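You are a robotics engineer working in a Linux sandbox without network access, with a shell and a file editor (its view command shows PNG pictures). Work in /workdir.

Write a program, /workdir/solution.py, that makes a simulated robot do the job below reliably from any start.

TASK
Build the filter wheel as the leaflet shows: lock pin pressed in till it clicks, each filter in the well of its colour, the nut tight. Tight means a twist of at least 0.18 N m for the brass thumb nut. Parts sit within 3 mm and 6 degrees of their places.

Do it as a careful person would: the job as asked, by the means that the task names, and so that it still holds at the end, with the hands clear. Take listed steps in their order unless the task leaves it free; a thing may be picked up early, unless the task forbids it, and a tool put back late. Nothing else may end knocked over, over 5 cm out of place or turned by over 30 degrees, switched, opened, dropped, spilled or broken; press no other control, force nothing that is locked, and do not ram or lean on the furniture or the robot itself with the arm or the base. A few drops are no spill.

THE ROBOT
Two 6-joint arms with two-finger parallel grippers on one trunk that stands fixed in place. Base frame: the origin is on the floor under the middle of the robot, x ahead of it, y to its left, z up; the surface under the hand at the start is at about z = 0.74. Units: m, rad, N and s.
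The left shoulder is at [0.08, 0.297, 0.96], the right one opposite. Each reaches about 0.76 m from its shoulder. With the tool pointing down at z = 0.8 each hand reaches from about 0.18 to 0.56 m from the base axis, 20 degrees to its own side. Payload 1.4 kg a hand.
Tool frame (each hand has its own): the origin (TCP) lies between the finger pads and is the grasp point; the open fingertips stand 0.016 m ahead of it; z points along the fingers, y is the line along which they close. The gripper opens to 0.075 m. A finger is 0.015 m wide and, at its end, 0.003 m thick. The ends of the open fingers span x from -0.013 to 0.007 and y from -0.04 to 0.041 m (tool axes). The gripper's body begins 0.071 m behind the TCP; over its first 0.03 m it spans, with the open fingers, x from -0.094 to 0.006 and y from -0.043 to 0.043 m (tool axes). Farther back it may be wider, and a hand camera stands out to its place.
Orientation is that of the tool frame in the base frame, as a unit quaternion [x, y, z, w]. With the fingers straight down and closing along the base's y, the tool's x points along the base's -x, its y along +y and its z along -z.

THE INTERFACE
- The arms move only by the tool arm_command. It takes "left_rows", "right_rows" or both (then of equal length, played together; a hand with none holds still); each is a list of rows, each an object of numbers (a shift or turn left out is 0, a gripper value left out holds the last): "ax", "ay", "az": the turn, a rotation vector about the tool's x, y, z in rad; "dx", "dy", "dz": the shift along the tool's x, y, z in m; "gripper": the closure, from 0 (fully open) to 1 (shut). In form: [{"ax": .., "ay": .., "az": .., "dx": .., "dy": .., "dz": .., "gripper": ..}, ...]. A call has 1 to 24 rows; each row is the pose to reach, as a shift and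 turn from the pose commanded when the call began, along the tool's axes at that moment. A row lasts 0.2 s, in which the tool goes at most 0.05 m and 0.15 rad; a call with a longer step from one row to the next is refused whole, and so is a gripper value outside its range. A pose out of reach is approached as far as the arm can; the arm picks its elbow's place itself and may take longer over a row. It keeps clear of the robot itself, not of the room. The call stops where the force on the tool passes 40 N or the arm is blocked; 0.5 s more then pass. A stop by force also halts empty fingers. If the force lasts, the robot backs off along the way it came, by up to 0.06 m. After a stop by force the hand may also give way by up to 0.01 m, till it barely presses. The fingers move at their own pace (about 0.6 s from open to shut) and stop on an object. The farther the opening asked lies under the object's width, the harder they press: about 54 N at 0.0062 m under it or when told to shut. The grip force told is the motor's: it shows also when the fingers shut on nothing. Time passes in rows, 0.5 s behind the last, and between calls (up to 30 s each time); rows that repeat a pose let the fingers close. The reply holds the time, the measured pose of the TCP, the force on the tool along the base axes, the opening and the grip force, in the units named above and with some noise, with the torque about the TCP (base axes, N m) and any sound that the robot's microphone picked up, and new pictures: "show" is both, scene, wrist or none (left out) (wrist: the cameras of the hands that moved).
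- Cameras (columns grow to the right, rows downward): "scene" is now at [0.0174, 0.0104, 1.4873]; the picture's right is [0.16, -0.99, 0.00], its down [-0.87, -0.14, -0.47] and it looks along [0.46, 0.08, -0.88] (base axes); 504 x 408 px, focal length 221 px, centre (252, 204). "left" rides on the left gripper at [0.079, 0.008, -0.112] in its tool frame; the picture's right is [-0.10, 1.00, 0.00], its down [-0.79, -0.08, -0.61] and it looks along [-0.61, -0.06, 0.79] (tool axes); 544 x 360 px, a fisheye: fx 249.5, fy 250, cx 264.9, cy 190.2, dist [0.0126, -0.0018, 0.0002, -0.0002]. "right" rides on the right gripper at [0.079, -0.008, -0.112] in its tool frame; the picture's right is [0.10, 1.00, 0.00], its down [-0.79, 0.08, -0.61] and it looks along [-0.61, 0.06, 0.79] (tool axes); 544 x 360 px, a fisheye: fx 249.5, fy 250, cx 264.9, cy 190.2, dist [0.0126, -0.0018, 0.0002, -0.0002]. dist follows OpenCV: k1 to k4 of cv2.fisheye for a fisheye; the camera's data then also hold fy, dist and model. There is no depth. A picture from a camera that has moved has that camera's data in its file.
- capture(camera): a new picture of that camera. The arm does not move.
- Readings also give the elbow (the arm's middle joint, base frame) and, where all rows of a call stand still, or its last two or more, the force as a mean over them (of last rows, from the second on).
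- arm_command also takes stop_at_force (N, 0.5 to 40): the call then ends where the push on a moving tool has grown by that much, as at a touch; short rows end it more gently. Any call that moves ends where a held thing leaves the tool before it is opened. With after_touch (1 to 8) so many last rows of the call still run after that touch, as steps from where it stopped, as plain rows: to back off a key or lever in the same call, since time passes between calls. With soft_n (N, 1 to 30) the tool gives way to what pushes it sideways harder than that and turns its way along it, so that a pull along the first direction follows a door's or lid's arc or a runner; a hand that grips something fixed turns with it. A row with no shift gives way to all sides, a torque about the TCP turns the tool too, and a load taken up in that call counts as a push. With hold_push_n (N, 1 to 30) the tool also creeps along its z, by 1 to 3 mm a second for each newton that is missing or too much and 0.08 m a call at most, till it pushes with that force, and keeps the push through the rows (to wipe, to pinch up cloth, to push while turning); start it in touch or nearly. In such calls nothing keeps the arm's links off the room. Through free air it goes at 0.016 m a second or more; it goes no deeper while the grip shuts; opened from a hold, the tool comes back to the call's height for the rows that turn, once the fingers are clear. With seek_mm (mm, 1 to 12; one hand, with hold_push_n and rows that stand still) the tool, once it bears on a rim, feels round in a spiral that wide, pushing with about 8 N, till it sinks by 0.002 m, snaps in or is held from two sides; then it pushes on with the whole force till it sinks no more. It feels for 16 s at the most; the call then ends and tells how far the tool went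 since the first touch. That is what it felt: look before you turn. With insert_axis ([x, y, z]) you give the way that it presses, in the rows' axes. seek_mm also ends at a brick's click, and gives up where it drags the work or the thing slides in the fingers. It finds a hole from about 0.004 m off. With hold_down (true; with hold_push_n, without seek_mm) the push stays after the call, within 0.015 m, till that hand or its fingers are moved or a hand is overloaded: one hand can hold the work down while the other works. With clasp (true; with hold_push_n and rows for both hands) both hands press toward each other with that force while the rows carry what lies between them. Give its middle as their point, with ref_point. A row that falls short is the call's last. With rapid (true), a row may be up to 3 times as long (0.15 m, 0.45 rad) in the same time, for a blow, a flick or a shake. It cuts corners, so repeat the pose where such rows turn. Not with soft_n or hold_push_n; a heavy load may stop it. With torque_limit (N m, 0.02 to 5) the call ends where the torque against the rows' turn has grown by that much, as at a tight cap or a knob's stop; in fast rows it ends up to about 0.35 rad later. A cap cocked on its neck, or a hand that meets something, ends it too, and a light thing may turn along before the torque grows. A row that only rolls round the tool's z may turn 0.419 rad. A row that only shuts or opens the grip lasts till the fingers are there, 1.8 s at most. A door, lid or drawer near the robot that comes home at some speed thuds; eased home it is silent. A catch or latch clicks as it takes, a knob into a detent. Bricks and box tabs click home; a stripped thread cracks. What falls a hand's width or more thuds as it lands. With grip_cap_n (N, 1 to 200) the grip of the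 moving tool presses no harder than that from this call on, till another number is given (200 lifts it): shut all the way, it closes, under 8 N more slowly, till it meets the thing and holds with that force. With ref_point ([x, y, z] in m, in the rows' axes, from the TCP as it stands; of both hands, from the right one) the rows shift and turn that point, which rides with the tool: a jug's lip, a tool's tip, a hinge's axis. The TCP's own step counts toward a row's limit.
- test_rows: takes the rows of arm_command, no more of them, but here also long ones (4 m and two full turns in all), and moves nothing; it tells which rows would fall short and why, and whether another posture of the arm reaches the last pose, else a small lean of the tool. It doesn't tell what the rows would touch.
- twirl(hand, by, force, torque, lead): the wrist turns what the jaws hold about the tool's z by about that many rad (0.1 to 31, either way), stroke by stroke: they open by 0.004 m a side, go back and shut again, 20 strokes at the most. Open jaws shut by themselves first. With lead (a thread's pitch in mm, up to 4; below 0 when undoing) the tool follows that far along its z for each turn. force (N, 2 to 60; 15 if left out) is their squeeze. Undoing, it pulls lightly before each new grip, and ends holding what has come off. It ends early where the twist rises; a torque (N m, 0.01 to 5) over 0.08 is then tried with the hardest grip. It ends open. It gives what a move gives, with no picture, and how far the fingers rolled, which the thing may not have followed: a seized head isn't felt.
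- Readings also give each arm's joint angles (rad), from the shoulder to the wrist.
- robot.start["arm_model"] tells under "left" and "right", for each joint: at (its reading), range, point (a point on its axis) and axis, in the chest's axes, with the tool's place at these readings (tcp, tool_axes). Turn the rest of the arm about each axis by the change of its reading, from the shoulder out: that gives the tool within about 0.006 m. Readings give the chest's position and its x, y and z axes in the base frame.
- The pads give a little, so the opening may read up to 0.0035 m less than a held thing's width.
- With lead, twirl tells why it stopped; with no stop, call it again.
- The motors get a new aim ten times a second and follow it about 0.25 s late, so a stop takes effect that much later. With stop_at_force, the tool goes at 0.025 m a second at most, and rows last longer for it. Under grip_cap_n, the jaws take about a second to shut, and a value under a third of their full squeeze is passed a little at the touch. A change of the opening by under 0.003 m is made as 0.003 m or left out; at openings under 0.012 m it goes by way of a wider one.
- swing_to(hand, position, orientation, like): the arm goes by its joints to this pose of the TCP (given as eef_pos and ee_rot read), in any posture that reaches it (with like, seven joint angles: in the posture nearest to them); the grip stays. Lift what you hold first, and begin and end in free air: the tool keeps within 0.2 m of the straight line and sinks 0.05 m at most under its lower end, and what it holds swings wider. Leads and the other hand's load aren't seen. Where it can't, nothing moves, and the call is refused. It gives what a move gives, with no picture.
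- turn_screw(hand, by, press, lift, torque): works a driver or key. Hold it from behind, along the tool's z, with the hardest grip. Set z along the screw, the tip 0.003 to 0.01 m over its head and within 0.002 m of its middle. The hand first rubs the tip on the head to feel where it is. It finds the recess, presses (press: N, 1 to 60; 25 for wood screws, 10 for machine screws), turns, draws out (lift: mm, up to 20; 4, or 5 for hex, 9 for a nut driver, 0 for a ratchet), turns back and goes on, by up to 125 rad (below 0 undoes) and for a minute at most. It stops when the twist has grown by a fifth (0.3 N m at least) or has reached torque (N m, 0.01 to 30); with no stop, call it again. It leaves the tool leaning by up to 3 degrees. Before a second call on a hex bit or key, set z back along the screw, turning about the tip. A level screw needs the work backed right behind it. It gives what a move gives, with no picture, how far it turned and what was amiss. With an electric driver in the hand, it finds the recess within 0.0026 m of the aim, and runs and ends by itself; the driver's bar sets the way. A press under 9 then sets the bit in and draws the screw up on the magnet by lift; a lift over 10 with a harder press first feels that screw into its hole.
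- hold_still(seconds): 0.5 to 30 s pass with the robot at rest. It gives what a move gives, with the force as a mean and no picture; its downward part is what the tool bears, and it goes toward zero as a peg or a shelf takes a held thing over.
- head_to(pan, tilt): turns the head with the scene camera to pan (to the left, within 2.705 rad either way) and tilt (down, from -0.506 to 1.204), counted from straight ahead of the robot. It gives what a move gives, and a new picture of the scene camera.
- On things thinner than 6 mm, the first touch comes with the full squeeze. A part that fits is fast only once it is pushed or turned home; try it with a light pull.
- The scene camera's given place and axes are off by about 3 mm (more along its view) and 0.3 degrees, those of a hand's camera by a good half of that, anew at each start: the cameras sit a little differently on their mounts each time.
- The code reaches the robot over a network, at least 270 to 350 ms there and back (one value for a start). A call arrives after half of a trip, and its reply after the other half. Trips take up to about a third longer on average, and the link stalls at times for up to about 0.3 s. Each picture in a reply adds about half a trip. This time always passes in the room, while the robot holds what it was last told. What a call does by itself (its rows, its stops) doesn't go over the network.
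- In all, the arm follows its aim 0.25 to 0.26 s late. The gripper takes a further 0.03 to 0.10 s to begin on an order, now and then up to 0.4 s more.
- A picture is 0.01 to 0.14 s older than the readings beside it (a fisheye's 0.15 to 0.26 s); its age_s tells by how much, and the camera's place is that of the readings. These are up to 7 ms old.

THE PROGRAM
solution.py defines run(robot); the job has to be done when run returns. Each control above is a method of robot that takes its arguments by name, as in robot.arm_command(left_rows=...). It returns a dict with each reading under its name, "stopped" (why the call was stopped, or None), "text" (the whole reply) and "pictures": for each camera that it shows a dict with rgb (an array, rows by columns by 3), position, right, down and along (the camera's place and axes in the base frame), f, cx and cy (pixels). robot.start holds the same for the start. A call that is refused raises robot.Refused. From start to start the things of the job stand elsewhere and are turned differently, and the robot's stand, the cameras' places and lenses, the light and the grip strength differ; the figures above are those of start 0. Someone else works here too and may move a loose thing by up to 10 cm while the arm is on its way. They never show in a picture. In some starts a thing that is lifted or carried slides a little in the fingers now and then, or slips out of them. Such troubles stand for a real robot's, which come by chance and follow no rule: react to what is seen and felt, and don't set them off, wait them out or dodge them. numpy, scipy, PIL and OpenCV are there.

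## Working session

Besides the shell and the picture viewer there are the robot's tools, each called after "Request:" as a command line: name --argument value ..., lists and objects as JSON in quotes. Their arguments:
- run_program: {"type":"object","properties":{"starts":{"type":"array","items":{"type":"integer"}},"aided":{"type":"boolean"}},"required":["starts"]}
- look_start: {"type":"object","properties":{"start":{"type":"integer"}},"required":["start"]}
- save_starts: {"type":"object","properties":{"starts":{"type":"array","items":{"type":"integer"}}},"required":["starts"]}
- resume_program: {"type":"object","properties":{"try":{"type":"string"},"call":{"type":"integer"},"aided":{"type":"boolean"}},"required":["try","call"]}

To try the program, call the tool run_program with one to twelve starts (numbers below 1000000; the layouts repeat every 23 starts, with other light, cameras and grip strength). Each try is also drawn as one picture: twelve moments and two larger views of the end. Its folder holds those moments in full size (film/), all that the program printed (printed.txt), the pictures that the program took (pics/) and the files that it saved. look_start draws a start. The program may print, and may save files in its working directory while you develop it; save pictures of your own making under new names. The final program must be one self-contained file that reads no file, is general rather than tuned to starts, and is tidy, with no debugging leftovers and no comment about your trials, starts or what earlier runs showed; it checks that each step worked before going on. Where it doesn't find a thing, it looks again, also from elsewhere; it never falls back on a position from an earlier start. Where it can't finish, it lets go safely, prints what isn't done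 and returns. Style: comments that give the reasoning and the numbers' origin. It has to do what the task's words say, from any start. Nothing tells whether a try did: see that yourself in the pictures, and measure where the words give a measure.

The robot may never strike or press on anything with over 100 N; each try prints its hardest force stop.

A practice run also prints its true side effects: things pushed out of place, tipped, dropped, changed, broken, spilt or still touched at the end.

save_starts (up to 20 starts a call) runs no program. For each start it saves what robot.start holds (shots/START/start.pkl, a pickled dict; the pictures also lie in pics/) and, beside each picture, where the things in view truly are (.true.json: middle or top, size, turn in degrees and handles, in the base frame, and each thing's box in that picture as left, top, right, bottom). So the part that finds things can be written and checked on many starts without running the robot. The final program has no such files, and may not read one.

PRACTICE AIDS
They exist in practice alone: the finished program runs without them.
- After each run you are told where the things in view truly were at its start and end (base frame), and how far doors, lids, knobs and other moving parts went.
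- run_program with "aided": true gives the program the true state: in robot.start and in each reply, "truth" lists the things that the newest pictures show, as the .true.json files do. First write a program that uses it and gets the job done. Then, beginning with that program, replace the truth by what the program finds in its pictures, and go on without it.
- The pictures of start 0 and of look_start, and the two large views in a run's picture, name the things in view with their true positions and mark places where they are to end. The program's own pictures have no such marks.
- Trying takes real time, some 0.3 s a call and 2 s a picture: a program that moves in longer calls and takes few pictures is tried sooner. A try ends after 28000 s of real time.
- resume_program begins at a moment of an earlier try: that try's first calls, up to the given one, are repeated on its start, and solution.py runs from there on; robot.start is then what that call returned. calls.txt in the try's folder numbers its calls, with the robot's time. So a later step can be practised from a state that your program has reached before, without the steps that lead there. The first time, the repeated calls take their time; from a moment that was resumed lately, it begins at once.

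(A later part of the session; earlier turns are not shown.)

```bash
cd /workdir && sed -n 1,340p src/c_vision.py
```

```text
# ---------------------------------------------------------------- what is where
#
# One Kalman filter holds the errors of all poses: parts, cameras, and the arms' joints. The
# pictures then place the parts relative to the real fingers, whatever the motors read.

class Belief:
    def __init__(self):
        self.x, self.P = np.zeros(0), np.zeros((0, 0))

    def add(self, spread):
        slot = np.arange(len(spread)) + len(self.x)
        self.x, self.P = np.pad(self.x, (0, len(slot))), np.pad(self.P, (0, len(slot)))
        self.loosen(slot, spread)
        return slot

    def loosen(self, slot, spread):
        self.P[slot, slot] += np.square(spread)

    def fade(self, slot, keep, spread):
        """Keep only a share of what is known about these errors."""
        self.x[slot] *= keep
        self.P[slot] *= np.reshape(keep, (-1, 1))
        self.P[:, slot] *= keep
        self.loosen(slot, np.sqrt(1 - np.square(keep)) * spread)

    def solve(self, prior, H, miss, weight):
        """One Gauss-Newton step on the measurements and the prior; gives the new covariance."""
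        weighted = H.T * weight
        P = np.linalg.solve(np.eye(len(prior)) + self.P @ weighted @ H, self.P)
        self.x = prior + P @ (weighted @ (miss + H @ (self.x - prior)))
        return (P + P.T) / 2


def spreads(side, up, tilt, turn):
    """Standard deviations of a pose, from mm and degrees."""
    return np.array([side * MM, side * MM, up * MM, tilt * DEG, tilt * DEG, turn * DEG])


class Frame:
    """A pose relative to a parent frame (None: the base), with six errors in the belief."""

    def __init__(self, belief, parent, p, R, spread):
        self.belief, self.slot = belief, belief.add(np.zeros(6))
        self.put(parent, p, R, spread)

    def put(self, parent, p, R, spread):
        self.parent, self.p, self.R = parent, np.array(p, float), R
        self.belief.fade(self.slot, np.zeros(6), spread)

    def local(self):
        error = self.belief.x[self.slot]
        return self.p + error[:3], rot(error[3:]) @ self.R

    def pose(self):
        p, R = self.local()
        if self.parent is None:
            return p, R
        origin, axes = self.parent.pose()
        return origin + axes @ p, axes @ R

    def point(self, offset):
        p, R = self.pose()
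        return p + R @ offset

    def jacobian(self, at):
        """How each error shifts (rows 0-2) and turns (3-5) a point that rides on this frame."""
        if self.parent is None:
            J, axes = np.zeros((6, len(self.belief.x))), np.eye(3)
        else:
            J, axes = self.parent.jacobian(at), self.parent.pose()[1]
        J[:3, self.slot[:3]] = J[3:, self.slot[3:]] = axes
        J[:3, self.slot[3:]] = -skew(at - self.pose()[0]) @ axes
        return J

    def attach(self, parent, spread):
        """From now on ride on another frame, from the present pose and with what is known of it."""
        (p, R), (origin, axes) = self.pose(), parent.pose()
        change = np.eye(len(self.belief.x))
        change[self.slot] = np.kron(np.eye(2), axes.T) @ (self.jacobian(p) - parent.jacobian(p))
        self.belief.P = change @ self.belief.P @ change.T
        self.belief.x[self.slot] = 0
        self.parent, self.p, self.R = parent, axes.T @ (p - origin), axes.T @ R
        self.belief.loosen(self.slot, spread)


class Body(Frame):
    """A part: a frame with a shape."""

    def __init__(self, belief, name):
        super().__init__(belief, None, np.zeros(3), np.eye(3), np.zeros(6))
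        self.name, self.solids, self.known = name, SHAPES[name], False
        self.middle = self.solids[0].middle
        self.span = max(np.linalg.norm(s.middle - self.middle) + s.span for s in self.solids)
        self.loose = np.zeros(6)        # how it can get out of place where it is now


class Hand:
    """The true pose of a tool. The arm's mount is off a little, and each joint is off from its
    reading by a constant, by a sag that goes with its load, and by a rest that changes as the
    arm moves (play, mostly)."""

    OFFSET = np.array([12, 18, 18, 45, 30, 50]) * 1e-3      # the 2 to 6 degrees sit in the wrist
    SAG = np.array([0, 0.4, 1.8, 8, 1, 0]) * 1e-3           # rad per N m of Chain.loads
    REST = np.array([2.5, 1.5, 2.5, 2.5, 1.5, 1.5]) * 1e-3
    name = 'hand'

    def __init__(self, belief, start, side):
        self.belief, self.side, self.chain = belief, side, Chain(start, side)
        self.slot = belief.add(np.r_[self.OFFSET, 0.5 * self.SAG + 5e-4, self.REST])
        self.mount = Frame(belief, None, self.chain.shoulder, np.eye(3),
                           np.array([10 * MM, 4 * MM, 4 * MM, 0.005, 0.015, 0]))
        # At the start the tool's pose is known from the arm's model, to more digits than it reads.
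        self.q, self.push, picture = self.chain.home, np.zeros(6), start['pictures'][side]
        self.lens_at = self.chain.tool.T @ (picture['position'] - self.chain.tcp)
        self.lens_axes = self.chain.tool.T @ camera_axes(picture)
        self.camera = Frame(belief, self, self.lens_at, self.lens_axes, spreads(1.6, 1.8, 0.15, 0.15))
        self.middle, self.span = np.array([-0.02, 0, -0.03]), 0.2
        self.read(start)

    def read(self, reply, aim=None):
        # Angles and quaternion come rounded to about 0.1 degrees; a picture's axes are finer.
        picture = (reply.get('pictures') or {}).get(self.side)
        angles = np.array(reply[self.side + '_joint angles'])[Chain.JOINTS]
        R = camera_axes(picture) @ self.lens_axes.T if picture else self.chain.forward(angles)[1]
        q = self.chain.inverse(np.array(reply[self.side + '_eef_pos']), R, bend=0)[0]
        keep = np.full(6, np.exp(-np.linalg.norm(q - self.q) / 1.0))
        keep[0] *= np.exp(-abs(q[0] - self.q[0]) / 0.01)    # the base joint has play both ways
        # What a joint lags behind its aim, beyond its friction, is a push, and that bends the arm too.
        lag = np.zeros(6) if aim is None else aim - q
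        push = Chain.STIFF * (lag - np.clip(lag, -abs(Chain.STICK), abs(Chain.STICK)))
        self.belief.fade(self.slot[12:], keep * np.exp(-np.linalg.norm(push - self.push) / 5), self.REST)
        self.q, self.push, self.torque = q, push, self.chain.loads(q) - push
        self.opening = reply[self.side + '_opening']
        self.solids = hand_shape(self.opening)

    def error(self, torque):
        offset, sag, rest = self.belief.x[self.slot].reshape(3, 6)
        return offset + (self.SAG + sag) * torque + rest

    def pose_at(self, q, torque=None):
        p, R = self.chain.forward(q + self.error(self.chain.loads(q) if torque is None else torque))[:2]
        origin, axes = self.mount.pose()
        return origin + axes @ (p - self.chain.shoulder), axes @ R

    def pose(self):
        return self.pose_at(self.q, self.torque)

    def joints_for(self, p, R):
        """The joint readings at which the tool truly has this pose, and their margin."""
        origin, axes = self.mount.pose()
        q, margin = self.chain.inverse(self.chain.shoulder + (p - origin) @ axes, axes.T @ R)
        q = q - self.error(self.chain.loads(q))
        return q, min(margin, np.min(q - self.chain.low), np.min(self.chain.high - q))

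    def jacobian(self, at):
        joints = self.chain.forward(self.q + self.error(self.torque))[2]
        joints[:3] -= skew(at - self.pose()[0]) @ joints[3:]
        J = self.mount.jacobian(at)
        J[:, self.slot] = np.hstack([joints, joints * self.torque, joints])
        return J


def camera_axes(picture):
    axes = np.array([picture['right'], picture['down'], picture['along']], float).T
    return Rotation.from_matrix(axes).as_matrix()


def cast(scene, eye, rays):
    """Trace rays into a list of (body, place, axes): distance, colour, and index of the body."""
    depth, colour = np.full(len(rays), np.inf), np.ones((len(rays), 3))
    owner = np.full(len(rays), -1)
    for k, (body, p, R) in enumerate(scene):
        origin, local = (eye - p) @ R, rays @ R
        if not passing(origin, local, body).size:
            continue
        for solid in body.solids:
            some = passing(origin, local, solid)
            if some.size:
                reach, normals = solid.hit(origin, local[some])
                first = reach < depth[some]
                some = some[first]
                depth[some], owner[some] = reach[first], k
                colour[some] = np.outer(np.interp(normals[first] @ R[2], (-1, 0, 1), (0.1, 0.35, 1)), solid.colour)
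    return depth, colour, owner


def passing(origin, rays, thing):
    """Which rays pass through a thing's bounding sphere."""
    offset = thing.middle - origin
    square = offset @ offset - thing.span ** 2
    return np.flatnonzero(rays @ offset > (np.sqrt(square) if square > 0 else -np.inf))


def sample(image, pixels, how=cv2.INTER_LINEAR):
    return cv2.remap(image, pixels.astype(np.float32), None, how, borderMode=cv2.BORDER_REPLICATE)


def features(colour):
    """Log brightness and two log colour ratios: a shadow or a colour cast only shifts them."""
    mix = np.array([[1, 1, 1], [2.5, -2.5, 0], [1.25, 1.25, -2.5]]).T / 3
    floor = 0.05 + 0.08 * colour.max(-1, keepdims=True)
    return (np.log(colour + floor) @ mix).astype(np.float32)


def outlines(image):
    """The direction of each edge as a doubled angle, of a length that goes to 1 with its contrast.
    Metal may be brighter or darker than what is behind it; this is the same either way."""
    gx, gy = (cv2.Sobel(image, cv2.CV_32F, *order, scale=1 / 8) for order in ((1, 0), (0, 1)))
    xx, yy, xy = (cv2.GaussianBlur(np.sum(term, axis=2), (0, 0), 0.7) for term in (gx * gx, gy * gy, gx * gy))
    return np.dstack([xx - yy, 2 * xy]) / (xx + yy + 0.04 ** 2)[..., None]


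class View:
    """A picture, and the frame of the camera that took it."""

    def __init__(self, picture, camera):
        self.camera, self.lens = camera, Lens(picture)
        # Blur mixes light, not its code, so edges are measured in linear light.
        light = (np.asarray(picture['rgb'], np.float32) / 255) ** 2.2
        self.size = np.array(light.shape[1::-1])
        # The table is the largest bright surface; its colour serves as white.
        flat = light[::4, ::4].reshape(-1, 3)
        ranked = flat[np.argsort(flat.sum(1))]
        white = np.median(ranked[int(0.7 * len(flat)):int(0.95 * len(flat))], axis=0)
        self.light = light / white
        self.features = features(self.light)

    def project(self, points):
        p, R = self.camera.pose()
        return self.lens.project((points - p) @ R)

    def rays(self, pixels):
        return self.lens.rays(pixels) @ self.camera.pose()[1].T

    def inside(self, pixels):
        ok = np.all((pixels > 3) & (pixels < self.size - 4), axis=-1)
        if self.lens.bend is not None:      # the fisheye's corners are black
            ok &= np.linalg.norm(pixels - self.lens.centre, axis=-1) < 258
        return ok

    def slopes(self, points):
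        """Pixels per metre at these points: one 2 x 3 matrix each."""
        moved = self.project(points[:, None] + np.vstack([np.zeros(3), 1e-5 * np.eye(3)]))
        return (moved[:, 1:] - moved[:, :1]).transpose(0, 2, 1) / 1e-5

    def sensitivity(self, body, points, slopes):
        """How the belief's errors move points of a body along directions of the picture."""
        origin = body.pose()[0]
        relative = body.jacobian(origin) - self.camera.jacobian(origin)
        return np.hstack([slopes, np.cross(points - origin, slopes)]) @ relative

    def template(self, scene, k, absent=False):
        """Render the scene's k-th body, and what rides on it, with a rim of its surroundings;
        or, if absent, the same patch without it.

        Gives the pixel grid, features, weights, and the share of the body that can be seen."""
        body, p, R = scene[k]
        eye = self.camera.pose()[0]
        ring = np.vstack([curve[0] for curve in Tube(DARK, body.span / MM, 0, 0).curves(body.span / 2)
                          if curve[4] == 'top'])
        middle = p + R @ body.middle
        toward = unit(middle - eye)
        across = unit(np.cross(toward, self.camera.pose()[1][:, 0]))
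        outline = self.project(middle + ring[:, :1] * across * 1.15 + ring[:, 1:2] * np.cross(toward, across) * 1.15)
        low, high = np.maximum(outline.min(0) - 3, -30), np.minimum(outline.max(0) + 3, self.size + 30)
        if np.any(high - low < 6) or toward @ self.camera.pose()[1][:, 2] < 0:
            return None
        step = max(1, int(np.ceil(max(high - low) / 64)))
        grid = np.stack(np.meshgrid(*[np.arange(int(a), b, step) for a, b in zip(low, high)]), -1)
        rays = self.rays(grid.reshape(-1, 2))
        _, colour, owner = cast(scene, eye, rays)
        owner = owner.reshape(grid.shape[:2])
        usable = self.inside(grid) & ~np.isnan(colour[:, 0]).reshape(owner.shape)
        riders = [i for i, thing in enumerate(scene) if i == k or getattr(thing[0], 'parent', None) is body]
        own = np.isin(owner, riders) & usable
        whole = np.sum(cast(scene[k:k + 1], eye, rays)[2] == 0)
        if own.sum() < 12:
            return None
        rim = 2 * int(np.clip(0.15 * np.sqrt(own.sum()), 2, 4)) + 1
        weight = cv2.dilate(own.astype(np.uint8), np.ones((rim, rim))) * usable
        hand = np.isin(owner, [i for i, thing in enumerate(scene) if thing[0].name == 'hand'])
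        weight *= 1 - cv2.dilate(hand.astype(np.uint8), np.ones((3, 3)))
        if absent:
            colour = cast([thing for i, thing in enumerate(scene) if i not in riders], eye, rays)[1]
        looks = features(cv2.GaussianBlur(np.nan_to_num(colour, nan=0.1).reshape(*owner.shape, 3), (0, 0), 0.7))
        return grid, looks, weight.astype(np.float32), own.sum() / whole

    def match(self, grid, looks, weight, reach):
        """Agreement (-1 to 1) of a template with the picture, for each shift up to reach px."""
        step = grid[0, 1, 0] - grid[0, 0, 0]
        count = int(np.ceil(reach / step))
        spans = [grid[0, 0, i] + step * np.arange(-count, grid.shape[1 - i] + count) for i in (0, 1)]
        patch = sample(cv2.GaussianBlur(self.features, (0, 0), 0.4 * step) if step > 1 else self.features,
                       np.stack(np.meshgrid(*spans), -1))
        weight = weight / (weight.sum() + 1e-6)

        def mean(image, kernel=weight):
            return cv2.matchTemplate(image, kernel, cv2.TM_CCORR)

        def likeness(seen, drawn, level=0.0):
            power = mean(np.sum(seen ** 2, axis=2)) - level + np.sum(weight * np.sum(drawn ** 2, axis=2))
            return 2 * mean(seen, drawn * weight[..., None]) / (power + 1e-3)

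        shades = likeness(patch, looks - np.tensordot(weight, looks, 2), sum(mean(plane) ** 2 for plane in cv2.split(patch)))
        lines = outlines(looks)
        agreement = (shades + 2 * likeness(outlines(patch), lines * np.linalg.norm(lines, axis=2, keepdims=True))) / 3
        shifts = step * np.arange(-count, count + 1)
        return agreement, np.stack(np.meshgrid(shifts, shifts), -1)

    def edges(self, scene, k):
        """Points on the visible edges of the scene's k-th body, in its own axes, with their
        tangents and the step in colour to be expected across them."""
        body, p, R = scene[k]
        eye = self.camera.pose()[0]
        origin = (eye - p) @ R
        pixel = max(np.linalg.norm(body.middle - origin), 0.12) / self.lens.f[0]
        found = []
        for j, solid in enumerate(body.solids):
            for points, tangents, outward, rounding, name in solid.curves(4 * pixel):
                sight = unit(points - origin)
                side = unit(np.cross(sight, tangents))
                if outward is None:     # a wall's outline: where the line of sight grazes it
                    back = rounding / np.linalg.norm(np.cross(points - origin, tangents), axis=1)[:, None]
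                    side = side * np.sqrt(np.maximum(1 - back ** 2, 0)) - back * np.cross(tangents, side)
                else:                   # a rounded edge: its outline if it has one, else its middle
                    facing = np.sum(side * outward, axis=1, keepdims=True)
                    side = np.where(np.abs(facing) > 0.7, side * np.sign(facing), outward)
                slack = np.full((len(points), 1), 0 if outward is None else rounding)
                found.append(np.hstack([points + rounding * side, tangents, slack]))
                self.tags += [(body.name, j, name)] * len(points)
        points, tangents, slack = np.split(np.vstack(found), [3, 6], axis=1)
        world = p + points @ R.T
        pixels, normals, _ = self.across(world, tangents @ R.T)
        aside = normals * (1.2 + 0.5 * slack / pixel)
        depth, colour, _ = cast(scene, eye, self.rays(np.vstack([pixels, pixels - aside, pixels + aside])))
        _, before, after = np.split(colour, 3)
        contrast = np.linalg.norm(np.sqrt(after) - np.sqrt(before), axis=1)
        keep = depth[:len(points)] > np.linalg.norm(world - eye, axis=1) - 1.5 * MM - 1.5 * slack[:, 0]
        keep &= self.inside(pixels) & (contrast > 0.2)
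```

```bash
cd /workdir && sed -n 340,661p src/c_vision.py
```

```text
        keep &= self.inside(pixels) & (contrast > 0.2)
        self.tags = [t for t, ok in zip(self.tags, keep) if ok]
        return points[keep], tangents[keep], unit(after - before)[keep]

    def across(self, points, tangents):
        """Pixels of edge points, the edge's normals there, and pixels per metre along those."""
        slopes = self.slopes(points)
        normals = unit(np.einsum('nij,nj->ni', slopes, tangents))[:, ::-1] * [-1, 1]
        return self.project(points), normals, np.einsum('ni,nij->nj', normals, slopes)

    def measure(self, body, points, tangents, steps, reach):
        """Find the edges within reach px: sensitivities, misses in px, and trust (0 to 1)."""
        p, R = body.pose()
        world = p + points @ R.T
        pixels, normals, slopes = self.across(world, tangents @ R.T)
        offsets = np.arange(-reach - 1, reach + 1.01, 0.25)
        track = pixels[:, None] + offsets[:, None] * normals[:, None]
        along = (normals[:, ::-1] * [-1, 1])[:, None]
        profile = sum(sample(self.light, track + k * along, cv2.INTER_CUBIC) for k in (-1, 0, 1)) / 3
        rise = np.einsum('nsc,nc->ns', profile[:, 4:] - profile[:, :-4], steps)
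        before, peak, after = rise[:, :-2], rise[:, 1:-1], rise[:, 2:]
        offsets = offsets[3:-3]
        score = np.where((peak >= before) & (peak > after), peak, 0) * np.exp(-(offsets / reach) ** 2)
        best = np.arange(len(points)), score.argmax(1)
        a, b, c = before[best], peak[best], after[best]
        miss = offsets[best[1]] + 0.125 * np.clip((a - c) / (a - 2 * b + c - 1e-9), -1, 1)
        if body.span < 0.06:    # blur would pass for a change of size, so its distance is left alone
            sight = unit(p + R @ body.middle - self.camera.pose()[0])
            slopes = slopes - np.outer(slopes @ sight, sight)
        # Grain grows about as the root of the brightness.
        strength = np.maximum(b, 0) * (score[best] > 0) / np.sqrt(np.abs(profile).mean((1, 2)) + 0.02)
        return self.sensitivity(body, world, slopes), miss, np.clip(strength / 0.25 - 0.2, 0, 1)


Find = namedtuple('Find', 'score place yaw tilt')


class World:
    """The parts, the hands and the cameras, as far as the pictures have shown them."""

    def __init__(self, start):
        self.belief = Belief()
        self.table = Frame(self.belief, None, TABLE * EZ, np.eye(3), spreads(0, 2, 0, 0))
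        self.head = Frame(self.belief, None, np.zeros(3), np.eye(3), np.zeros(6))
        self.hands = {side: Hand(self.belief, start, side) for side in ('left', 'right')}
        self.parts = {name: Body(self.belief, name) for name in SHAPES}
        self.offers = {}

    def head_view(self, picture):
        self.head.put(None, picture['position'], camera_axes(picture), spreads(3, 4, 0.3, 0.3))
        return View(picture, self.head)

    def scene(self, view=None):
        things = [part for part in self.parts.values() if part.known]
        if view is not None and view.camera.parent is not None:
            things.append(view.camera.parent)
        return [(thing, *thing.pose()) for thing in things]

    @staticmethod
    def resting(name, place, yaw, tilt):
        """A part's pose over the table, when it rests on a level surface at this place."""
        R = rot(yaw * EZ) @ rot(-tilt * EY)
        return (place + underside(name, tilt) * EZ - R @ waist(name) if tilt else place), R

    def lay(self, part, place, yaw, tilt=0.0):
        """Take it that a part rests there. On top of other things it may well be askew."""
        part.loose = spreads(10, 0.1, 0.1, 10) if place[2] == 0 else spreads(6, 5, 12, 12)
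        part.put(self.table, *self.resting(part.name, place, yaw, tilt), part.loose)
        part.known = True

    def grasp(self, part, hand):
        """Shut jaws have centred the part and squared its axis; it may yet pivot or slide in them."""
        part.attach(hand, np.array([0.4 * MM, 2 * MM, 0.4 * MM, 2 * DEG, 1 * DEG, 2 * DEG]))
        part.loose = np.array([3 * MM, 0.3 * MM, 3 * MM, 1 * DEG, 8 * DEG, 1 * DEG])
        p, R = part.local()
        lever, H = R @ waist(part.name), np.zeros((2, len(self.belief.x)))
        H[:, part.slot] = np.r_[EY, np.cross(lever, EY)], np.r_[0 * EY, np.cross(R[:, 2], EY)]
        miss = -np.array([p[1] + lever[1], R[1, 2]])
        self.belief.P = self.belief.solve(self.belief.x.copy(), H, miss, np.array([0.2 * MM, 0.5 * DEG]) ** -2)

    def candidates(self, view, part, low, high, tilt=0.0, level=0.0):
        """Search a rectangle for a part resting at a level over the table: a list of Finds."""
        eye, top = view.camera.pose()[0], self.table.pose()[0]
        p, R = self.resting(part.name, level * EZ, 0, tilt)
        height = top[2] + (level if part.name == 'leaflet' else (p + R @ part.middle)[2])
        turns = part.name in ('lamp', 'turret') or np.sin(tilt) > 0.5
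        yaws = (np.arange(-18, 19, 3) if part.name == 'leaflet' else np.arange(0, 360, 10 if turns else 360)) * DEG
        around = [thing for thing in self.scene(view) if thing[0] is not part and thing[0] not in self.riders(part)]

        def template(place, yaw, others=(), absent=False):
            p, R = self.resting(part.name, np.r_[place[:2], level], yaw, tilt)
            riders = [(body, p + top + R @ body.local()[0], R @ body.local()[1]) for body in self.riders(part)]
            return view.template([(part, p + top, R), *riders, *(around if level else others)], 0, absent)

        def weigh(find):
            """Known things may look like the part: only what it explains beyond them counts."""
            drawn = [template(find.place, find.yaw, around, absent) for absent in (False, True)]
            present, absent = (view.match(*d[:3], 2)[0].max() if d else 0 for d in drawn)
            return find._replace(score=present - max(absent, 0) ** 2)

        def peaks(place, drawn, reach, count):
            agreement, shifts = view.match(*drawn[:3], reach)
            tops = (agreement == cv2.dilate(agreement, np.ones((5, 5)))) & (agreement > 0.25)
            order = np.argsort(-agreement[tops])[:count]
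            rays = view.rays(view.project(np.array([*place[:2], height])) + shifts[tops][order])
            return zip(agreement[tops][order], eye + rays * (height - eye[2]) / rays[:, 2:])

        # A part looks much the same over a tile that is a quarter of its distance wide.
        tile = 0.25 * np.linalg.norm(np.r_[(low + high) / 2, height] - eye)
        counts = np.ceil((high - low) / tile).astype(int)
        rough = []
        for index in np.ndindex(*counts):
            place = low + (np.array(index) + 0.5) * (high - low) / counts
            drawn = [d for d in (template(place, yaw) for yaw in yaws[::3]) if d is not None]
            drawn = [d for d in drawn if d[0].shape == drawn[0][0].shape]
            if drawn:
                blend = drawn[0][0], np.mean([d[1] for d in drawn], 0), np.max([d[2] for d in drawn], 0)
                scale = np.abs(view.slopes(np.array([[*place, height]]))[0, :, :2]).sum(1).max()
                rough += [(score, spot) for score, spot in peaks(place, blend, 0.55 * tile * scale, 3)
                          if np.all((spot[:2] > low) & (spot[:2] < high))]
        found, tried = [], []
        for _, spot in sorted(rough, key=lambda entry: -entry[0]):
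            if len(tried) < (4 if part.span > 0.06 else 8) and all(
                    np.linalg.norm(spot - old) > min(part.span, 0.06) for old in tried):
                tried.append(spot)
                drawn = [(template(spot, yaw, around), yaw) for yaw in yaws]
                fits = [Find(score, np.r_[place[:2], level], yaw, tilt) for d, yaw in drawn if d and d[3] > 0.4
                        for score, place in peaks(spot, d, 0.12 * np.ptp(d[0][0, :, 0]) + 2, 1)]
                found += [weigh(max(fits, key=lambda fit: fit.score))] if fits else []
        # It has to lie clear of the other things, and on top of something.
        return sorted((find for find in found
                       if self.room(np.r_[find.place[:2], height][None], part, *self.riders(part))[0] > 2 * MM
                       and (not level or self.room((find.place + top)[None], part)[0] < 8 * MM)),
                      key=lambda find: -find.score)

    def riders(self, part):
        return [body for body in self.parts.values() if body.parent is part and body.known]

    def search(self, view, part, centre, reach):
        """Look for a part around a point, also fallen over or lying on the lamp; best Find first."""
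        tilts = dict(lamp=[0], turret=[0], keeper=[0], holder=[0], pin=[90], collar=[0, 90], diffuser=[0, 90],
                     washer=[0, 90]).get(part.name, [0, 90, 180])
        lamp, places = self.parts['lamp'], [(0.0, centre[:2] - reach, centre[:2] + reach)]
        if lamp.known and part is not lamp:
            low = np.maximum(centre[:2] - reach, lamp.pose()[0][:2] - 0.11)
            high = np.minimum(centre[:2] + reach, lamp.pose()[0][:2] + 0.11)
            levels = [38 * MM] + [level for name, level in (('turret', 59 * MM), ('keeper', 74 * MM))
                                  if self.parts[name].parent is lamp]
            places += [(level, low, high) for level in levels if np.all(high > low)]
        return sorted((find for (level, low, high), tilt in itertools.product(places, tilts)
                       for find in self.candidates(view, part, low, high, tilt * DEG, level)),
                      key=lambda find: -find.score)

    def identify(self, view, part):
        """Which loose part this is: cells differ in colour, the washer from the diffuser by its bore."""
        names = [name for name in next((group for group in TWINS if part.name in group), [part.name])
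                 if name == part.name or self.parts[name].parent is not self.parts['lamp']]
        scene = self.scene(view)
        drawn = view.template(scene, [thing[0] for thing in scene].index(part))
        if drawn and part.name in TINTS:
            chroma = np.linalg.norm(drawn[1][..., 1:], axis=2) * drawn[2]
            hue = np.median(sample(view.features, drawn[0])[chroma > 0.8 * chroma.max(), 1:], axis=0)
            return max(names, key=lambda name: unit(features(np.array(TINTS[name]))[1:]) @ hue)
        if drawn and 'washer' in names and len(names) > 1 and abs(part.pose()[1][2, 2]) > 0.9:
            face = crown(part) + np.stack(np.meshgrid(np.arange(-12, 13), np.arange(-12, 13), 0), -1)[:, :, 0] * MM
            shade = cv2.GaussianBlur(sample(view.features, view.project(face))[..., 0], (0, 0), 1)
            self.depth = cv2.morphologyEx(shade, cv2.MORPH_BLACKHAT, np.ones((11, 11)))[7:-7, 7:-7].max()
            return 'washer' if self.depth > 0.4 else 'diffuser'
        return part.name

    def exchange(self, part, twin):
        """Two parts have been taken for each other."""
        for field in ('slot', 'parent', 'p', 'R', 'known', 'loose'):
            mine, theirs = getattr(part, field), getattr(twin, field)
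            setattr(part, field, theirs)
            setattr(twin, field, mine)

    def face_pin(self, view):
        """The pin's head looks alike both ways round; turn it to where the shaft's streaks show."""
        pin = self.parts['pin']
        middle, axis = pin.point(waist('pin')), pin.pose()[1][:, 2]
        across = unit(np.cross(axis, middle - view.camera.pose()[0]))
        along, aside = np.meshgrid(np.linspace(13, 21, 9) * MM, np.linspace(-5, 5, 21) * MM)

        def streaks(way):
            pixels = view.project(middle + along[..., None] * way + aside[..., None] * across)
            steps = np.diff(np.median(sample(view.features, pixels)[..., 0], axis=1))
            return np.abs(steps).sum() - abs(steps.sum())       # a plain edge counts for nothing

        self.streaks = streaks(axis), streaks(-axis)
        if streaks(axis) > streaks(-axis):
            p, R = pin.local()
            pin.put(pin.parent, p + 2 * R @ waist('pin'), R @ rot(np.pi * EX), spreads(1, 1, 1, 3))

    def find_table_edge(self, view):
        """The table's front edge is the step from dark to bright that runs along the base's y."""
        x, y = np.meshgrid(np.arange(0.12, 0.5, 0.002), np.arange(-0.25, 0.45, 0.01))
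        ground = sample(view.light, view.project(np.dstack([x, y, np.full_like(x, TABLE)])))
        profile = np.median(np.minimum(ground.mean(2), 1.0), axis=0)
        edge = x[0, 2 + np.argmax(profile[4:] - profile[:-4])]
        self.lay(self.parts['floor'], np.array([edge + 5 * MM, 0, 0]), 0)

    def survey(self, view):
        """Find the parts not yet known anywhere within the arms' reach."""
        if not self.parts['floor'].known:
            self.find_table_edge(view)
        low, high = np.array([self.parts['floor'].p[0] - 0.01, -0.5]), np.array([0.85, 0.75])
        for name in ('lamp', 'turret', 'leaflet'):
            part = self.parts[name]
            found = [] if part.known else self.candidates(view, part, low, high)
            self.offers[name] = found
            if found and found[0].score > (0.25 if name == 'leaflet' else 0.45):
                self.lay(part, *found[0][1:])
        # The small parts resemble each other, so the spots are shared out among them as a whole.
        wanted = [part for part in self.parts.values() if not part.known and part.span < 0.06]
        spots, offers = [], {}
        for i, part in enumerate(wanted):
            self.offers[part.name] = self.candidates(view, part, low, high, 90 * DEG * (part.name == 'pin'))
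            for find in self.offers[part.name]:
                if find.score > 0.45:
                    near = [j for j, spot in enumerate(spots) if np.linalg.norm(spot - find.place) < 16 * MM]
                    spots += [] if near else [find.place]
                    offers.setdefault((i, near[0] if near else len(spots) - 1), find)
        worth = np.zeros((len(wanted), len(spots)))
        for pair, find in offers.items():
            worth[pair] = find.score ** 3
        for pair in zip(*linear_sum_assignment(-worth)):
            if pair in offers:
                self.lay(wanted[pair[0]], *offers[pair][1:])
        self.observe(view)
        for part in wanted:
            if part.known and part.name in TINTS:
                self.exchange(part, self.parts[self.identify(view, part)])

    def room(self, points, *apart):
        """How far each point is from the nearest known thing, those named left out."""
        room = np.full(len(points), np.inf)
        centre = points.mean(0)
        extent = np.linalg.norm(points - centre, axis=1).max()
        for body, p, R in self.scene():
            near = np.linalg.norm(p + R @ body.middle - centre) < body.span + extent + 0.05
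            if near and body not in apart and body.name != 'floor':
                local = (points - p) @ R
                room = np.minimum(room, np.min([solid.gap(local) for solid in body.solids], axis=0))
        return room

    def clearance(self, p, R, spheres, *apart):
        """Least distance of spheres on a tool with this pose from the table and what is on it."""
        points = p + spheres[:, :3] @ R.T
        room = np.minimum(self.room(points, *apart), points[:, 2] - self.table.pose()[0][2])
        return np.min(room - spheres[:, 3])

    def observe(self, view):
        """Bring the belief into line with a picture.

        Gives each part's agreement with it, for the parts that should be in plain view."""
        belief, scene = self.belief, self.scene(view)
        agreements, spotted = {}, {}
        for k, (body, p, R) in enumerate(scene):
            drawn = None if body.name in ('hand', 'floor', 'leaflet') else view.template(scene, k)
            if drawn is None or drawn[3] < 0.3:
                continue
            centre = (p + R @ body.middle)[None]
            H = view.sensitivity(body, np.repeat(centre, 2, 0), view.slopes(centre)[0])
            free = H[:, body.slot] * body.loose
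            sigma = np.sqrt(np.linalg.eigvalsh(H @ belief.P @ H.T)[-1])
            agreement, shifts = view.match(*drawn[:3], min(3 * sigma + 0.5 * np.linalg.norm(free) + 4, 70))
            best = np.unravel_index(agreement.argmax(), agreement.shape)
            agreements[body.name] = agreement[best]
            held = body.parent is view.camera.parent
            if agreement[best] > (0.65 if held else 0.5):
                step = shifts[0, 1, 0] - shifts[0, 0, 0]
                spotted[body] = H, shifts[best], 0.6 * step + 0.1 * np.linalg.norm(shifts[best]) + 0.3
        self.sort_out(spotted)
        prior = belief.x.copy()
        if spotted:
            H, miss, sigma = (np.concatenate([entry[i] * np.ones((2, 1) if i == 0 else 2)
                                              for entry in spotted.values()]) for i in range(3))
            belief.solve(prior, H, miss, sigma ** -2.0)
        hand = view.camera.parent
        bodies = list(spotted) + [body for body, _, _ in scene if hand in (body, getattr(body, 'parent', 0))]
        P = belief.P
        for reaches in ((6, 4.5), (3.5, 2.5), (2, 1.5)):
            scene, rims, self.tags = self.scene(view), {}, {}
            for k, (body, _, _) in enumerate(scene):
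                if body in bodies:
                    view.tags = []
                    outline = view.edges(scene, k)
                    if len(outline[0]) >= 6:
                        rims[body], self.tags[body] = outline, view.tags
            for reach in reaches if rims else ():
                rows, self.last = [], {}
                for body, outline in rims.items():
                    H, miss, trust = view.measure(body, *outline, reach)
                    self.last[body] = outline, miss, trust
                    # The errors along one outline hang together: it counts as 12 to 30 points.
                    share = min(1, (30 if body.span > 0.06 else 12) / len(miss))
                    rows.append((H, miss, share * trust / (0.3 ** 2 + (0.9 * miss / reach) ** 2)))
                P = belief.solve(prior, *map(np.concatenate, zip(*rows)))
        belief.P = P
        return agreements

    def sort_out(self, spotted):
        """A part found where the others don't allow it has been moved: free its place."""
        freed = []
        while spotted:
            bodies = list(spotted)
            H = np.vstack([spotted[body][0] for body in bodies])
            miss = np.concatenate([spotted[body][1] for body in bodies])
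            noise = np.repeat([spotted[body][2] ** 2 for body in bodies], 2)
            inverse = np.linalg.inv(H @ self.belief.P @ H.T + np.diag(noise))
            pull = (inverse @ miss).reshape(-1, 2)
            odd = [v @ np.linalg.solve(inverse[2 * i:2 * i + 2, 2 * i:2 * i + 2], v) for i, v in enumerate(pull)]
            if max(odd) < 11:       # chi-square with two degrees of freedom, 99.6 %
                return
            body = bodies[int(np.argmax(odd))]
            if body in freed:
                del spotted[body]
            else:
                freed.append(body)
                self.belief.loosen(body.slot, body.loose)
```

```bash
cd /workdir && cat src/d_arm.py src/e_plan.py
```

```text
# ---------------------------------------------------------------- moving an arm

def hull(opening):
    """Spheres (x, y, z, radius) that trace the outside of a hand, in the tool's axes."""
    half, spheres = opening / 2 / MM, []
    for z in (16.8, 13.8, 8, 1, -6, -14, -23, -33, -45, -57):
        thick = max(5.7 - 0.176 * z, 3.1 - 0.412 * z)
        back = 6 if z > 14 else 0.895 * z - 19.3
        for x in np.linspace(back, 6.6, 2 + int((6.6 - back) / 9)):
            spheres += [(x, s * y, z, 0) for s in (-1, 1) for y in (half, half + thick)]
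    # The rack that drives the fingers; the body; the camera on its bracket; the wrist.
    spheres += itertools.product((-94, -75), np.linspace(-43, 43, 7), (-54, -68), [0])
    spheres += itertools.product(np.linspace(-82, -6, 5), np.linspace(-33, 33, 4), (-83, -103), [14])
    spheres += [(x, y, z, r) for x, z, r in ((82, -114, 24), (50, -125, 22), (20, -125, 22)) for y in (-8, 8)]
    spheres += [(-44, 0, z, 55) for z in (-150, -190, -230)]
    return np.array(spheres) * MM


class Arm:
    """Drives one hand. The poses that it is given are true ones, as the belief has them."""

    def __init__(self, robot, world, side):
        self.robot, self.world, self.side = robot, world, side
        self.hand = world.hands[side]
        self.chain = self.hand.chain
        self.aim = self.hand.q.copy()       # the commanded pose, as joint angles
        self.held, self.parked, self.adrift, self.blocked = None, False, False, []
        self.reply, self.view, self.seen = None, None, {}

    def take(self, reply):
        self.reply = reply
        self.hand.read(reply, None if reply['stopped'] else self.aim)
        if reply['stopped']:
            self.aim, self.adrift = self.hand.q.copy(), True
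        if self.held:
            if self.hand.opening < GRIPS[self.held.name].width - 6 * MM:
                raise Lost(self.let_go())
            self.world.belief.loosen(self.held.slot, 0.1 * self.held.loose)
        picture = (reply.get('pictures') or {}).get(self.side)
        if picture:
            self.view = View(picture, self.hand.camera)
            self.seen = self.world.observe(self.view)

    def let_go(self):
        """The part in the hand stays behind, about where it is now."""
        part, self.held = self.held, None
        part.loose = spreads(4, 4, 8, 4)
        part.attach(self.world.table, 0.4 * part.loose)
        return part

    def send(self, path, opening=None, look=False, **options):
        """Play a list of joint vectors, one a row. Tells whether they were played to the end."""
        # A fisheye picture is up to 0.26 s old and the arm 0.26 s late: two rows let it settle.
        path, self.parked = list(path) + [path[-1]] * 2 * look, False
        for first in range(0, len(path), 24):
            p, R = self.chain.forward(self.aim)[:2]
            rows = []
            for q in path[first:first + 24]:
                place, axes = self.chain.forward(q)[:2]
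                step = np.r_[(place - p) @ R, rotvec(R.T @ axes)]
                rows.append(dict(zip(('dx', 'dy', 'dz', 'ax', 'ay', 'az'), step.tolist())))
            if opening is not None:
                rows[0]['gripper'] = float(np.clip(1 - opening / 0.075, 0, 1))
            show = {'show': 'wrist'} if look and first + 24 >= len(path) else {}
            reply = self.robot.arm_command(**{self.side + '_rows': rows}, **show, **options)
            self.aim = q
            self.take(reply)
            if reply['stopped']:
                if 'torque_limit' in options:
                    return False
                raise Trouble(reply['stopped'])
        return True

    def stay(self, opening=None, look=False):
        """Stand still; four rows give the fingers the time to move."""
        self.send([self.aim] * (1 if opening is None else 4), opening, look)

    def anchor(self):
        """In free air: after a stop the commanded pose is only roughly known, so name it outright."""
        aim = np.clip(self.hand.q, self.chain.low + 0.01, self.chain.high - 0.01)
        p, R = self.chain.forward(aim)[:2]
        reply = self.robot.swing_to(hand=self.side, position=p.tolist(), like=np.insert(aim, 2, 0).tolist(),
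                                    orientation=Rotation.from_matrix(R).as_quat().tolist())
        self.aim, self.adrift = aim, False
        self.take(reply)

    def pushing(self, q, force):
        """The aim that makes the soft joints push with this force on something that holds them at q."""
        return q + force @ self.chain.forward(q)[2][:3] / Chain.STIFF

    def joints(self, p, R):
        """The aim for a pose, with the weight of a held part made up for."""
        q = self.hand.joints_for(p, R)[0]
        q = self.pushing(q, GRIPS[self.held.name].weight * EZ) if self.held else q
        return np.clip(q, self.chain.low + 0.01, self.chain.high - 0.01)

    def paced(self, corners, stride):
        """Rows from the aim through these joint vectors, none longer than stride. They start and
        end slowly: after an abrupt stop the soft arm overshoots by a quarter of its last step."""
        corners = np.array([self.aim, *corners])
        poses = [self.chain.forward(q)[:2] for q in corners]
        # A row may turn three times as many rad as it may go metres.
        costs = [max(np.linalg.norm(b[0] - a[0]), np.linalg.norm(rotvec(a[1].T @ b[1])) / 3) + 1e-9
                 for a, b in zip(poses, poses[1:])]
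        way, count = np.r_[0, np.cumsum(costs)], 4 + int(sum(costs) / stride) + int(min(sum(costs) / 0.03, 4))
        steps = np.minimum.reduce([np.arange(count) + 0.5, np.arange(count)[::-1] + 0.5, np.full(count, 4)])
        marks = way[-1] * np.cumsum(steps) / steps.sum()
        return list(np.array([np.interp(marks, way, column) for column in corners.T]).T)

    def straight(self, start, end):
        (p, R), turn = start, rotvec(end[1] @ start[1].T)
        count = 1 + int(max(np.linalg.norm(end[0] - p) / 0.02, np.linalg.norm(turn) / 0.08))
        return [self.joints(p + (end[0] - p) * k, rot(turn * k) @ R) for k in np.linspace(0, 1, count + 1)[1:]]

    def line(self, p, R, stride=0.025):
        return self.paced(self.straight(self.hand.pose(), (p, R)), stride)

    def easing(self, p, R):
        """Rows that end right at a pose: a shake that dies away leaves no joint stuck short of it."""
        rows = self.line(p, R)
        rows += [rows[-1]] * 9
        return rows[:-13] + [q + 2 * Chain.STICK * (-1) ** k * (1 - k / 12) for k, q in enumerate(rows[-13:])]

    def rise(self, height, **options):
        p, R = self.hand.pose()
        self.send(self.line(p + height * EZ, R), **options)

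    def bulk(self, opening):
        """Spheres around the hand and what it holds."""
        spheres = hull(opening)
        if self.held:
            p, R = self.held.local()
            rims = np.array([solid.at + polar(solid.radius, angle, z) for solid in self.held.solids
                             for z in (solid.low, solid.high) for angle in np.arange(0, 360, 30) * DEG])
            spheres = np.vstack([spheres, np.c_[p + rims @ R.T, np.zeros(len(rims))]])
        return spheres

    def travel(self, p, R, opening=None, look=False):
        """Rise, go round the shoulder, and come down. A part is carried no higher than it takes to
        clear things, so that it would not fall far; an empty hand keeps more distance."""
        world, start = self.world, self.hand.pose()
        spheres = self.bulk(max(self.hand.opening, opening or 0))
        margin = (22 if self.held else 45) * MM
        floor = TABLE + (0.2 if not world.parts['lamp'].known else 0.03 if self.held else 0.08)
        first, last = self.joints(*start), self.joints(p, R)
        shares = np.linspace(0, 1, 2 + int(np.abs(last - first).max() / 0.04))
        places, turns = zip(*[self.hand.pose_at(first + k * (last - first)) for k in shares])
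        places, apart = np.array(places), [self.held] if self.held else []
        for place, axes in zip(places, turns):
            place[2] = max(min(start[0][2], p[2]), floor - np.min(spheres[:, :3] @ axes[2] - spheres[:, 3]))
            while place[2] < TABLE + 0.3 and world.clearance(place, axes, spheres, *apart) < margin:
                place[2] += 5 * MM
        # Climb ahead of time, by 15 mm a step, and from and to the two ends.
        heights = np.r_[max(places[0, 2], start[0][2]), places[1:-1, 2], max(places[-1, 2], p[2])]
        steps = np.abs(np.arange(len(shares))[:, None] - np.arange(len(shares)))
        places[:, 2] = np.max(heights - 15 * MM * np.maximum(steps - 1, 0), axis=1)
        if places[0, 2] > start[0][2] + 4 * MM:
            self.rise(places[0, 2] - start[0][2])
        if self.adrift:
            self.anchor()
        descend = places[-1, 2] > p[2] + 2 * MM
        self.send(self.paced([self.joints(*pose) for pose in zip(places[1:], turns[1:])], 0.035),
                  opening, look and not descend)
        if descend:
            self.send(self.line(p, R), look=look)

    def park(self):
        """Swing out to the arm's own side, out of the head camera's view of the table."""
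        if not self.parked:
            away = 50 * DEG * np.sign(self.chain.shoulder[1])
            self.travel(self.chain.shoulder * [1, 1, 0] + polar(0.27, away, 1.0), attitude(away, 0))
            self.parked = True

    def vantage(self, point, distance, aside):
        """A pose from which the camera has a point in the middle of its picture, or None."""
        yaw = heading(point - self.chain.shoulder) + aside
        for lean, back in itertools.product(np.arange(-10, 41, 10) * DEG, (1, 1.25, 1.5)):
            R = attitude(yaw, lean)
            p = point - R @ (self.hand.lens_at + back * distance * self.hand.lens_axes[:, 2])
            if self.hand.joints_for(p, R)[1] > 0.1 and self.world.clearance(p, R, hull(0.075)) > 0.03:
                return p, R
        return None


# ---------------------------------------------------------------- choosing a grip
#
# Every part is round, and the jaws close across its axis. So a part keeps its slant to the
# fingers while it is carried: to tilt it, the hand leans differently at the two ends of the way.

PLAY = 5 * MM       # between each open finger and the part
TIPS = np.array([[6.6, 0, 16.8], [-6.9, 0, 13.8]]) * MM     # the corners of a finger's end
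# Over the bare table the gripper's rack allows about -38 degrees, and the camera 50.
LEANS = np.array([-46, -43, -40, -37, -34, -30, -25, -12, 0, 10, 20, 30, 40, 44, 47, 50, 53, 56, 60]) * DEG
YAWS = np.arange(-180, 180, 10) * DEG

# A way for a part to rest: the middle of its gripped length, its tilt for a hand with one of these
# yaws, and how far below that middle the fingers may go.
Rest = namedtuple('Rest', 'middle tilt yaws depth')
Leg = namedtuple('Leg', 'merit arm hold start start_yaw end end_yaw')


def rests(name, middle, axis):
    """The ways to describe a part with this axis: a tilted one can be taken from either end."""
    tilt = np.arccos(np.clip(axis[2], -1, 1))
    if np.sin(tilt) < 0.2:
        ways = [(np.pi * (axis[2] < 0), YAWS)]
    else:
        ways = [(tilt, [heading(-axis)]), (-tilt, [heading(axis)])]
    depth = underside(name, ways[0][0]) - (max(GRIPS[name].clear, 1.5 * MM) if tilt < 1 else 1.5 * MM)
    return [Rest(middle, tilt, yaws, depth) for tilt, yaws in ways]


def hold_for(name, slant, *ends):
    """The part's middle and axis in the tool's axes, where the pads overlap it most."""
    R, grip = attitude(0, slant), GRIPS[name]
    ahead, up = np.meshgrid(np.arange(-25, 25, 0.5), np.arange(-25, 25, 0.5))
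    places = np.c_[ahead.ravel(), 0 * up.ravel(), up.ravel()] * MM
    for end in ends:
        vertical = rot(end.tilt * EY) @ EZ
        places = places[places @ vertical + np.min(TIPS @ R.T @ vertical) > -end.depth - 1e-6]
    touch = np.outer(np.linspace(-0.5, 0.5, 9), (grip.high - grip.low) * EZ)
    x, _, z = np.moveaxis((touch - places[:, None]) @ R / MM, 2, 0)
    inside = np.minimum.reduce([6.6 - x, 15 + 0.217 * x - 0.976 * z, 14.4 + 0.745 * x - 0.667 * z, (z + 20) / 2])
    return -places[np.argmax(np.tanh(inside / 4).sum(1))] @ R, EZ @ R


def tool_pose(hold, middle, axis, yaw):
    """The pose in which a tool with this yaw has its part at this middle, with this axis."""
    def triad(first, across):
        normal = unit(np.cross(first, across))
        return np.array([first, normal, np.cross(first, normal)])

    R = triad(axis, polar(1, yaw + np.pi / 2)).T @ triad(hold[1], EY)
    return middle - R @ hold[0], R


class Planner:
    """Finds the next leg of a part's way to its seat."""

    GOOD = 1.2      # merit of a leg with some room and some reach to spare at both ends

    def __init__(self, arms, part):
        self.arms, self.part, self.world = arms, part, arms[0].world
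        self.holds, self.stances = {}, {}

    def merit(self, arm, hold, middle, axis, yaw):
        """How well an arm can stand at the part, and rise from it; None if it cannot."""
        p, R = tool_pose(hold, middle, axis, yaw)
        margin = arm.hand.joints_for(p, R)[1]
        margin = min(margin, arm.hand.joints_for(p + 0.04 * EZ, R)[1]) if margin > 0 else margin
        if margin > 0.02 and not any(np.linalg.norm(p - place) < 8 * MM and np.linalg.norm(R - axes) < 0.1
                                     for place, axes in arm.blocked):
            room = self.world.clearance(p, R, hull(GRIPS[self.part.name].width + 2 * PLAY), self.part)
            if room > 0:
                off = abs(wrap(yaw - heading(middle - arm.chain.shoulder)))
                return 0.6 * np.sqrt(min(margin / 0.4, 1)) + np.sqrt(min(room / (7 * MM), 1)) - 0.1 * off
        return None

    def stance(self, arm, hold, rest):
        """(merit, yaw) of the best way to stand at a rest, or None."""
        key = arm.side, *hold[0], *hold[1], *rest.middle, rest.tilt, *rest.yaws
        if key not in self.stances:
            options = [(self.merit(arm, hold, rest.middle, axis_of(yaw, rest.tilt), yaw), yaw) for yaw in rest.yaws]
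            self.stances[key] = max((option for option in options if option[0] is not None), default=None)
        return self.stances[key]

    def leg(self, starts, ends):
        """The best way to carry the part in one grip, or None."""
        options = []
        for arm, start, end, lean in itertools.product(self.arms, starts, ends, LEANS):
            last = wrap(lean - start.tilt + end.tilt)
            if LEANS[0] - 1e-6 < last < LEANS[-1] + 1e-6:
                key = lean, start.tilt, end.tilt, start.depth, end.depth
                if key not in self.holds:
                    self.holds[key] = hold_for(self.part.name, lean - start.tilt, start, end)
                hold = self.holds[key]
                here = self.stance(arm, hold, start)
                there = here and self.stance(arm, hold, end)
                if there:
                    merit = here[0] + there[0] - (abs(lean) + abs(last)) / 2
                    options.append(Leg(merit, arm, hold, start, here[1], end, there[1]))
        return max(options, key=lambda leg: leg.merit, default=None)

    def sweep(self, rest):
        """For turning a seated part: arm, hold, and the widest range of yaw that a hand can cover."""
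        options, axis = [], EZ
        for arm, lean in itertools.product(self.arms, np.arange(0, 41, 10) * DEG):
            hold = hold_for(self.part.name, lean, rest)
            yaws = heading(rest.middle - arm.chain.shoulder) + np.arange(-120, 121, 5) * DEG
            for good, run in itertools.groupby(yaws, lambda yaw: (self.merit(arm, hold, rest.middle, axis, yaw) or 0) > 0.7):
                run = list(run)
                if good and len(run) > 4:
                    options.append((run[-1] - run[0] - 2 * lean, arm, hold, run[0], run[-1]))
        if not options:
            raise Trouble('no hand can turn the ' + self.part.name)
        return max(options, key=lambda option: option[0])[1:]

    def spots(self, near):
        """Free places on the table, those that both arms reach with ease first."""
        span = max(solid.radius for solid in self.part.solids)
        edge, top = self.world.parts['floor'].pose()[0][0], self.world.table.pose()[0][2]
        grid = np.array([(x, y, top + 5 * MM) for x in np.arange(edge + span + 0.03, 0.6, 0.02)
                         for y in np.arange(-0.3, 0.55, 0.02)])
        room = np.array([self.world.room(point[None], self.part)[0] for point in grid]) - span
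        cost = 0.3 * np.linalg.norm(grid - near, axis=1) + grid[:, 0] - 4 * np.minimum(room, 0.045)
        chosen = []
        for point in grid[room > 0.022][np.argsort(cost[room > 0.022])]:
            if all(np.linalg.norm(point - old) > 0.06 for old in chosen):
                chosen.append(point)
                yield point - 5 * MM * EZ

    def route(self, seat):
        """The first leg toward the seat: right there if it can be, else to a spot on the table
        where the other arm or another grip can take over."""
        name, axis = self.part.name, self.part.pose()[1][:, 2]
        starts = rests(name, self.part.point(waist(name)), axis)
        direct = self.leg(starts, [seat])
        if direct and direct.merit > self.GOOD:
            return direct
        axes = [] if name == 'pin' else [EZ] if axis[2] > -0.5 else [-EZ]
        if name == 'pin' or axis[2] < 0.5:
            axes += [polar(1, yaw) for yaw in YAWS[::2]]
        options = [(direct.merit + 0.3, direct)] if direct else []
        for spot in itertools.islice(self.spots((starts[0].middle + seat.middle) / 2), 12):
            for way in axes:
                stops = rests(name, spot + underside(name, np.arccos(way[2])) * EZ, way)
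                first = self.leg(starts, stops)
                second = first and self.leg(stops, [seat])
                if second:
                    options.append((min(first.merit, second.merit), first))
                elif first:     # no further from there yet, but nearer the robot or more upright
                    gain = way[2] - axis[2] + 4 * (starts[0].middle[0] - spot[0])
                    options += [(gain + 0.1 * first.merit - 10, first)] if gain > 0.3 else []
            if options and max(option[0] for option in options) > self.GOOD + 0.3:
                break
        return max(options, key=lambda option: option[0], default=(0, None))[1]

    def slide(self, seat):
        """For a part that no hand can grip where it lies: an arm, its tool's axes, and the shift
        by which a shut fingertip can draw the part to where it can be gripped; or None.

        Rolled so that the camera is at its side, a hand reaches 3 cm farther and clears more."""
        name, world, spheres = self.part.name, self.world, hull(0)
        middle, axis = self.part.point(waist(name)), self.part.pose()[1][:, 2]
        top, span = crown(self.part), max(solid.radius for solid in self.part.solids)

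        def room(arm, R, shift):
            p = top + shift - R @ lowest(spheres, R)
            if min(arm.hand.joints_for(p + up * EZ, R)[1] for up in (0, 0.04)) < 0.02:
                return -1
            return world.clearance(p, R, spheres, self.part)

        ways = []
        for arm, yaw, lean, roll in itertools.product(self.arms, (-20, 0, 20), range(15, 65, 5), range(-120, 121, 30)):
            R = attitude(heading(top - arm.chain.shoulder) + yaw * DEG, lean * DEG) @ rot(roll * DEG * EZ)
            ways.append((min(room(arm, R, 0), 12 * MM) - 1e-4 * lean, arm, R))
        ways = sorted((way for way in ways if way[0] > -3 * MM), key=lambda way: -way[0])[:25]
        for length, yaw in itertools.product((0.04, 0.07, 0.1, 0.14) if ways else (), YAWS[::2]):
            line = np.outer(np.linspace(0.2, 1, 5), polar(length, yaw))
            if line[-1, 0] < 0.5 * length and world.room(middle + line, self.part).min() > span + 4 * MM:
                stops = rests(name, middle + line[-1], axis)
                nearest = [next(self.spots(middle), middle)[:2], middle[2]]
                leg = self.leg(stops, [seat]) or self.leg(stops, rests(name, np.hstack(nearest), axis))
                for _, arm, R in ways if leg and leg.merit > self.GOOD else ():
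                    if min(room(arm, R, shift) for shift in line) > 2 * MM:
                        return arm, R, line[-1]
        return None


def crown(part):
    """The middle of a resting part's top."""
    tilt = np.arccos(np.clip(part.pose()[1][2, 2], -1, 1))
    return part.point(waist(part.name)) + underside(part.name, np.pi - tilt) * EZ


def lowest(spheres, R):
    """The lowest point of the fingers' ends, in the tool's axes."""
    ends = spheres[spheres[:, 2] > 13 * MM, :3]
    heights = ends @ R[2]
    return ends[heights < heights.min() + 0.5 * MM].mean(0)
```

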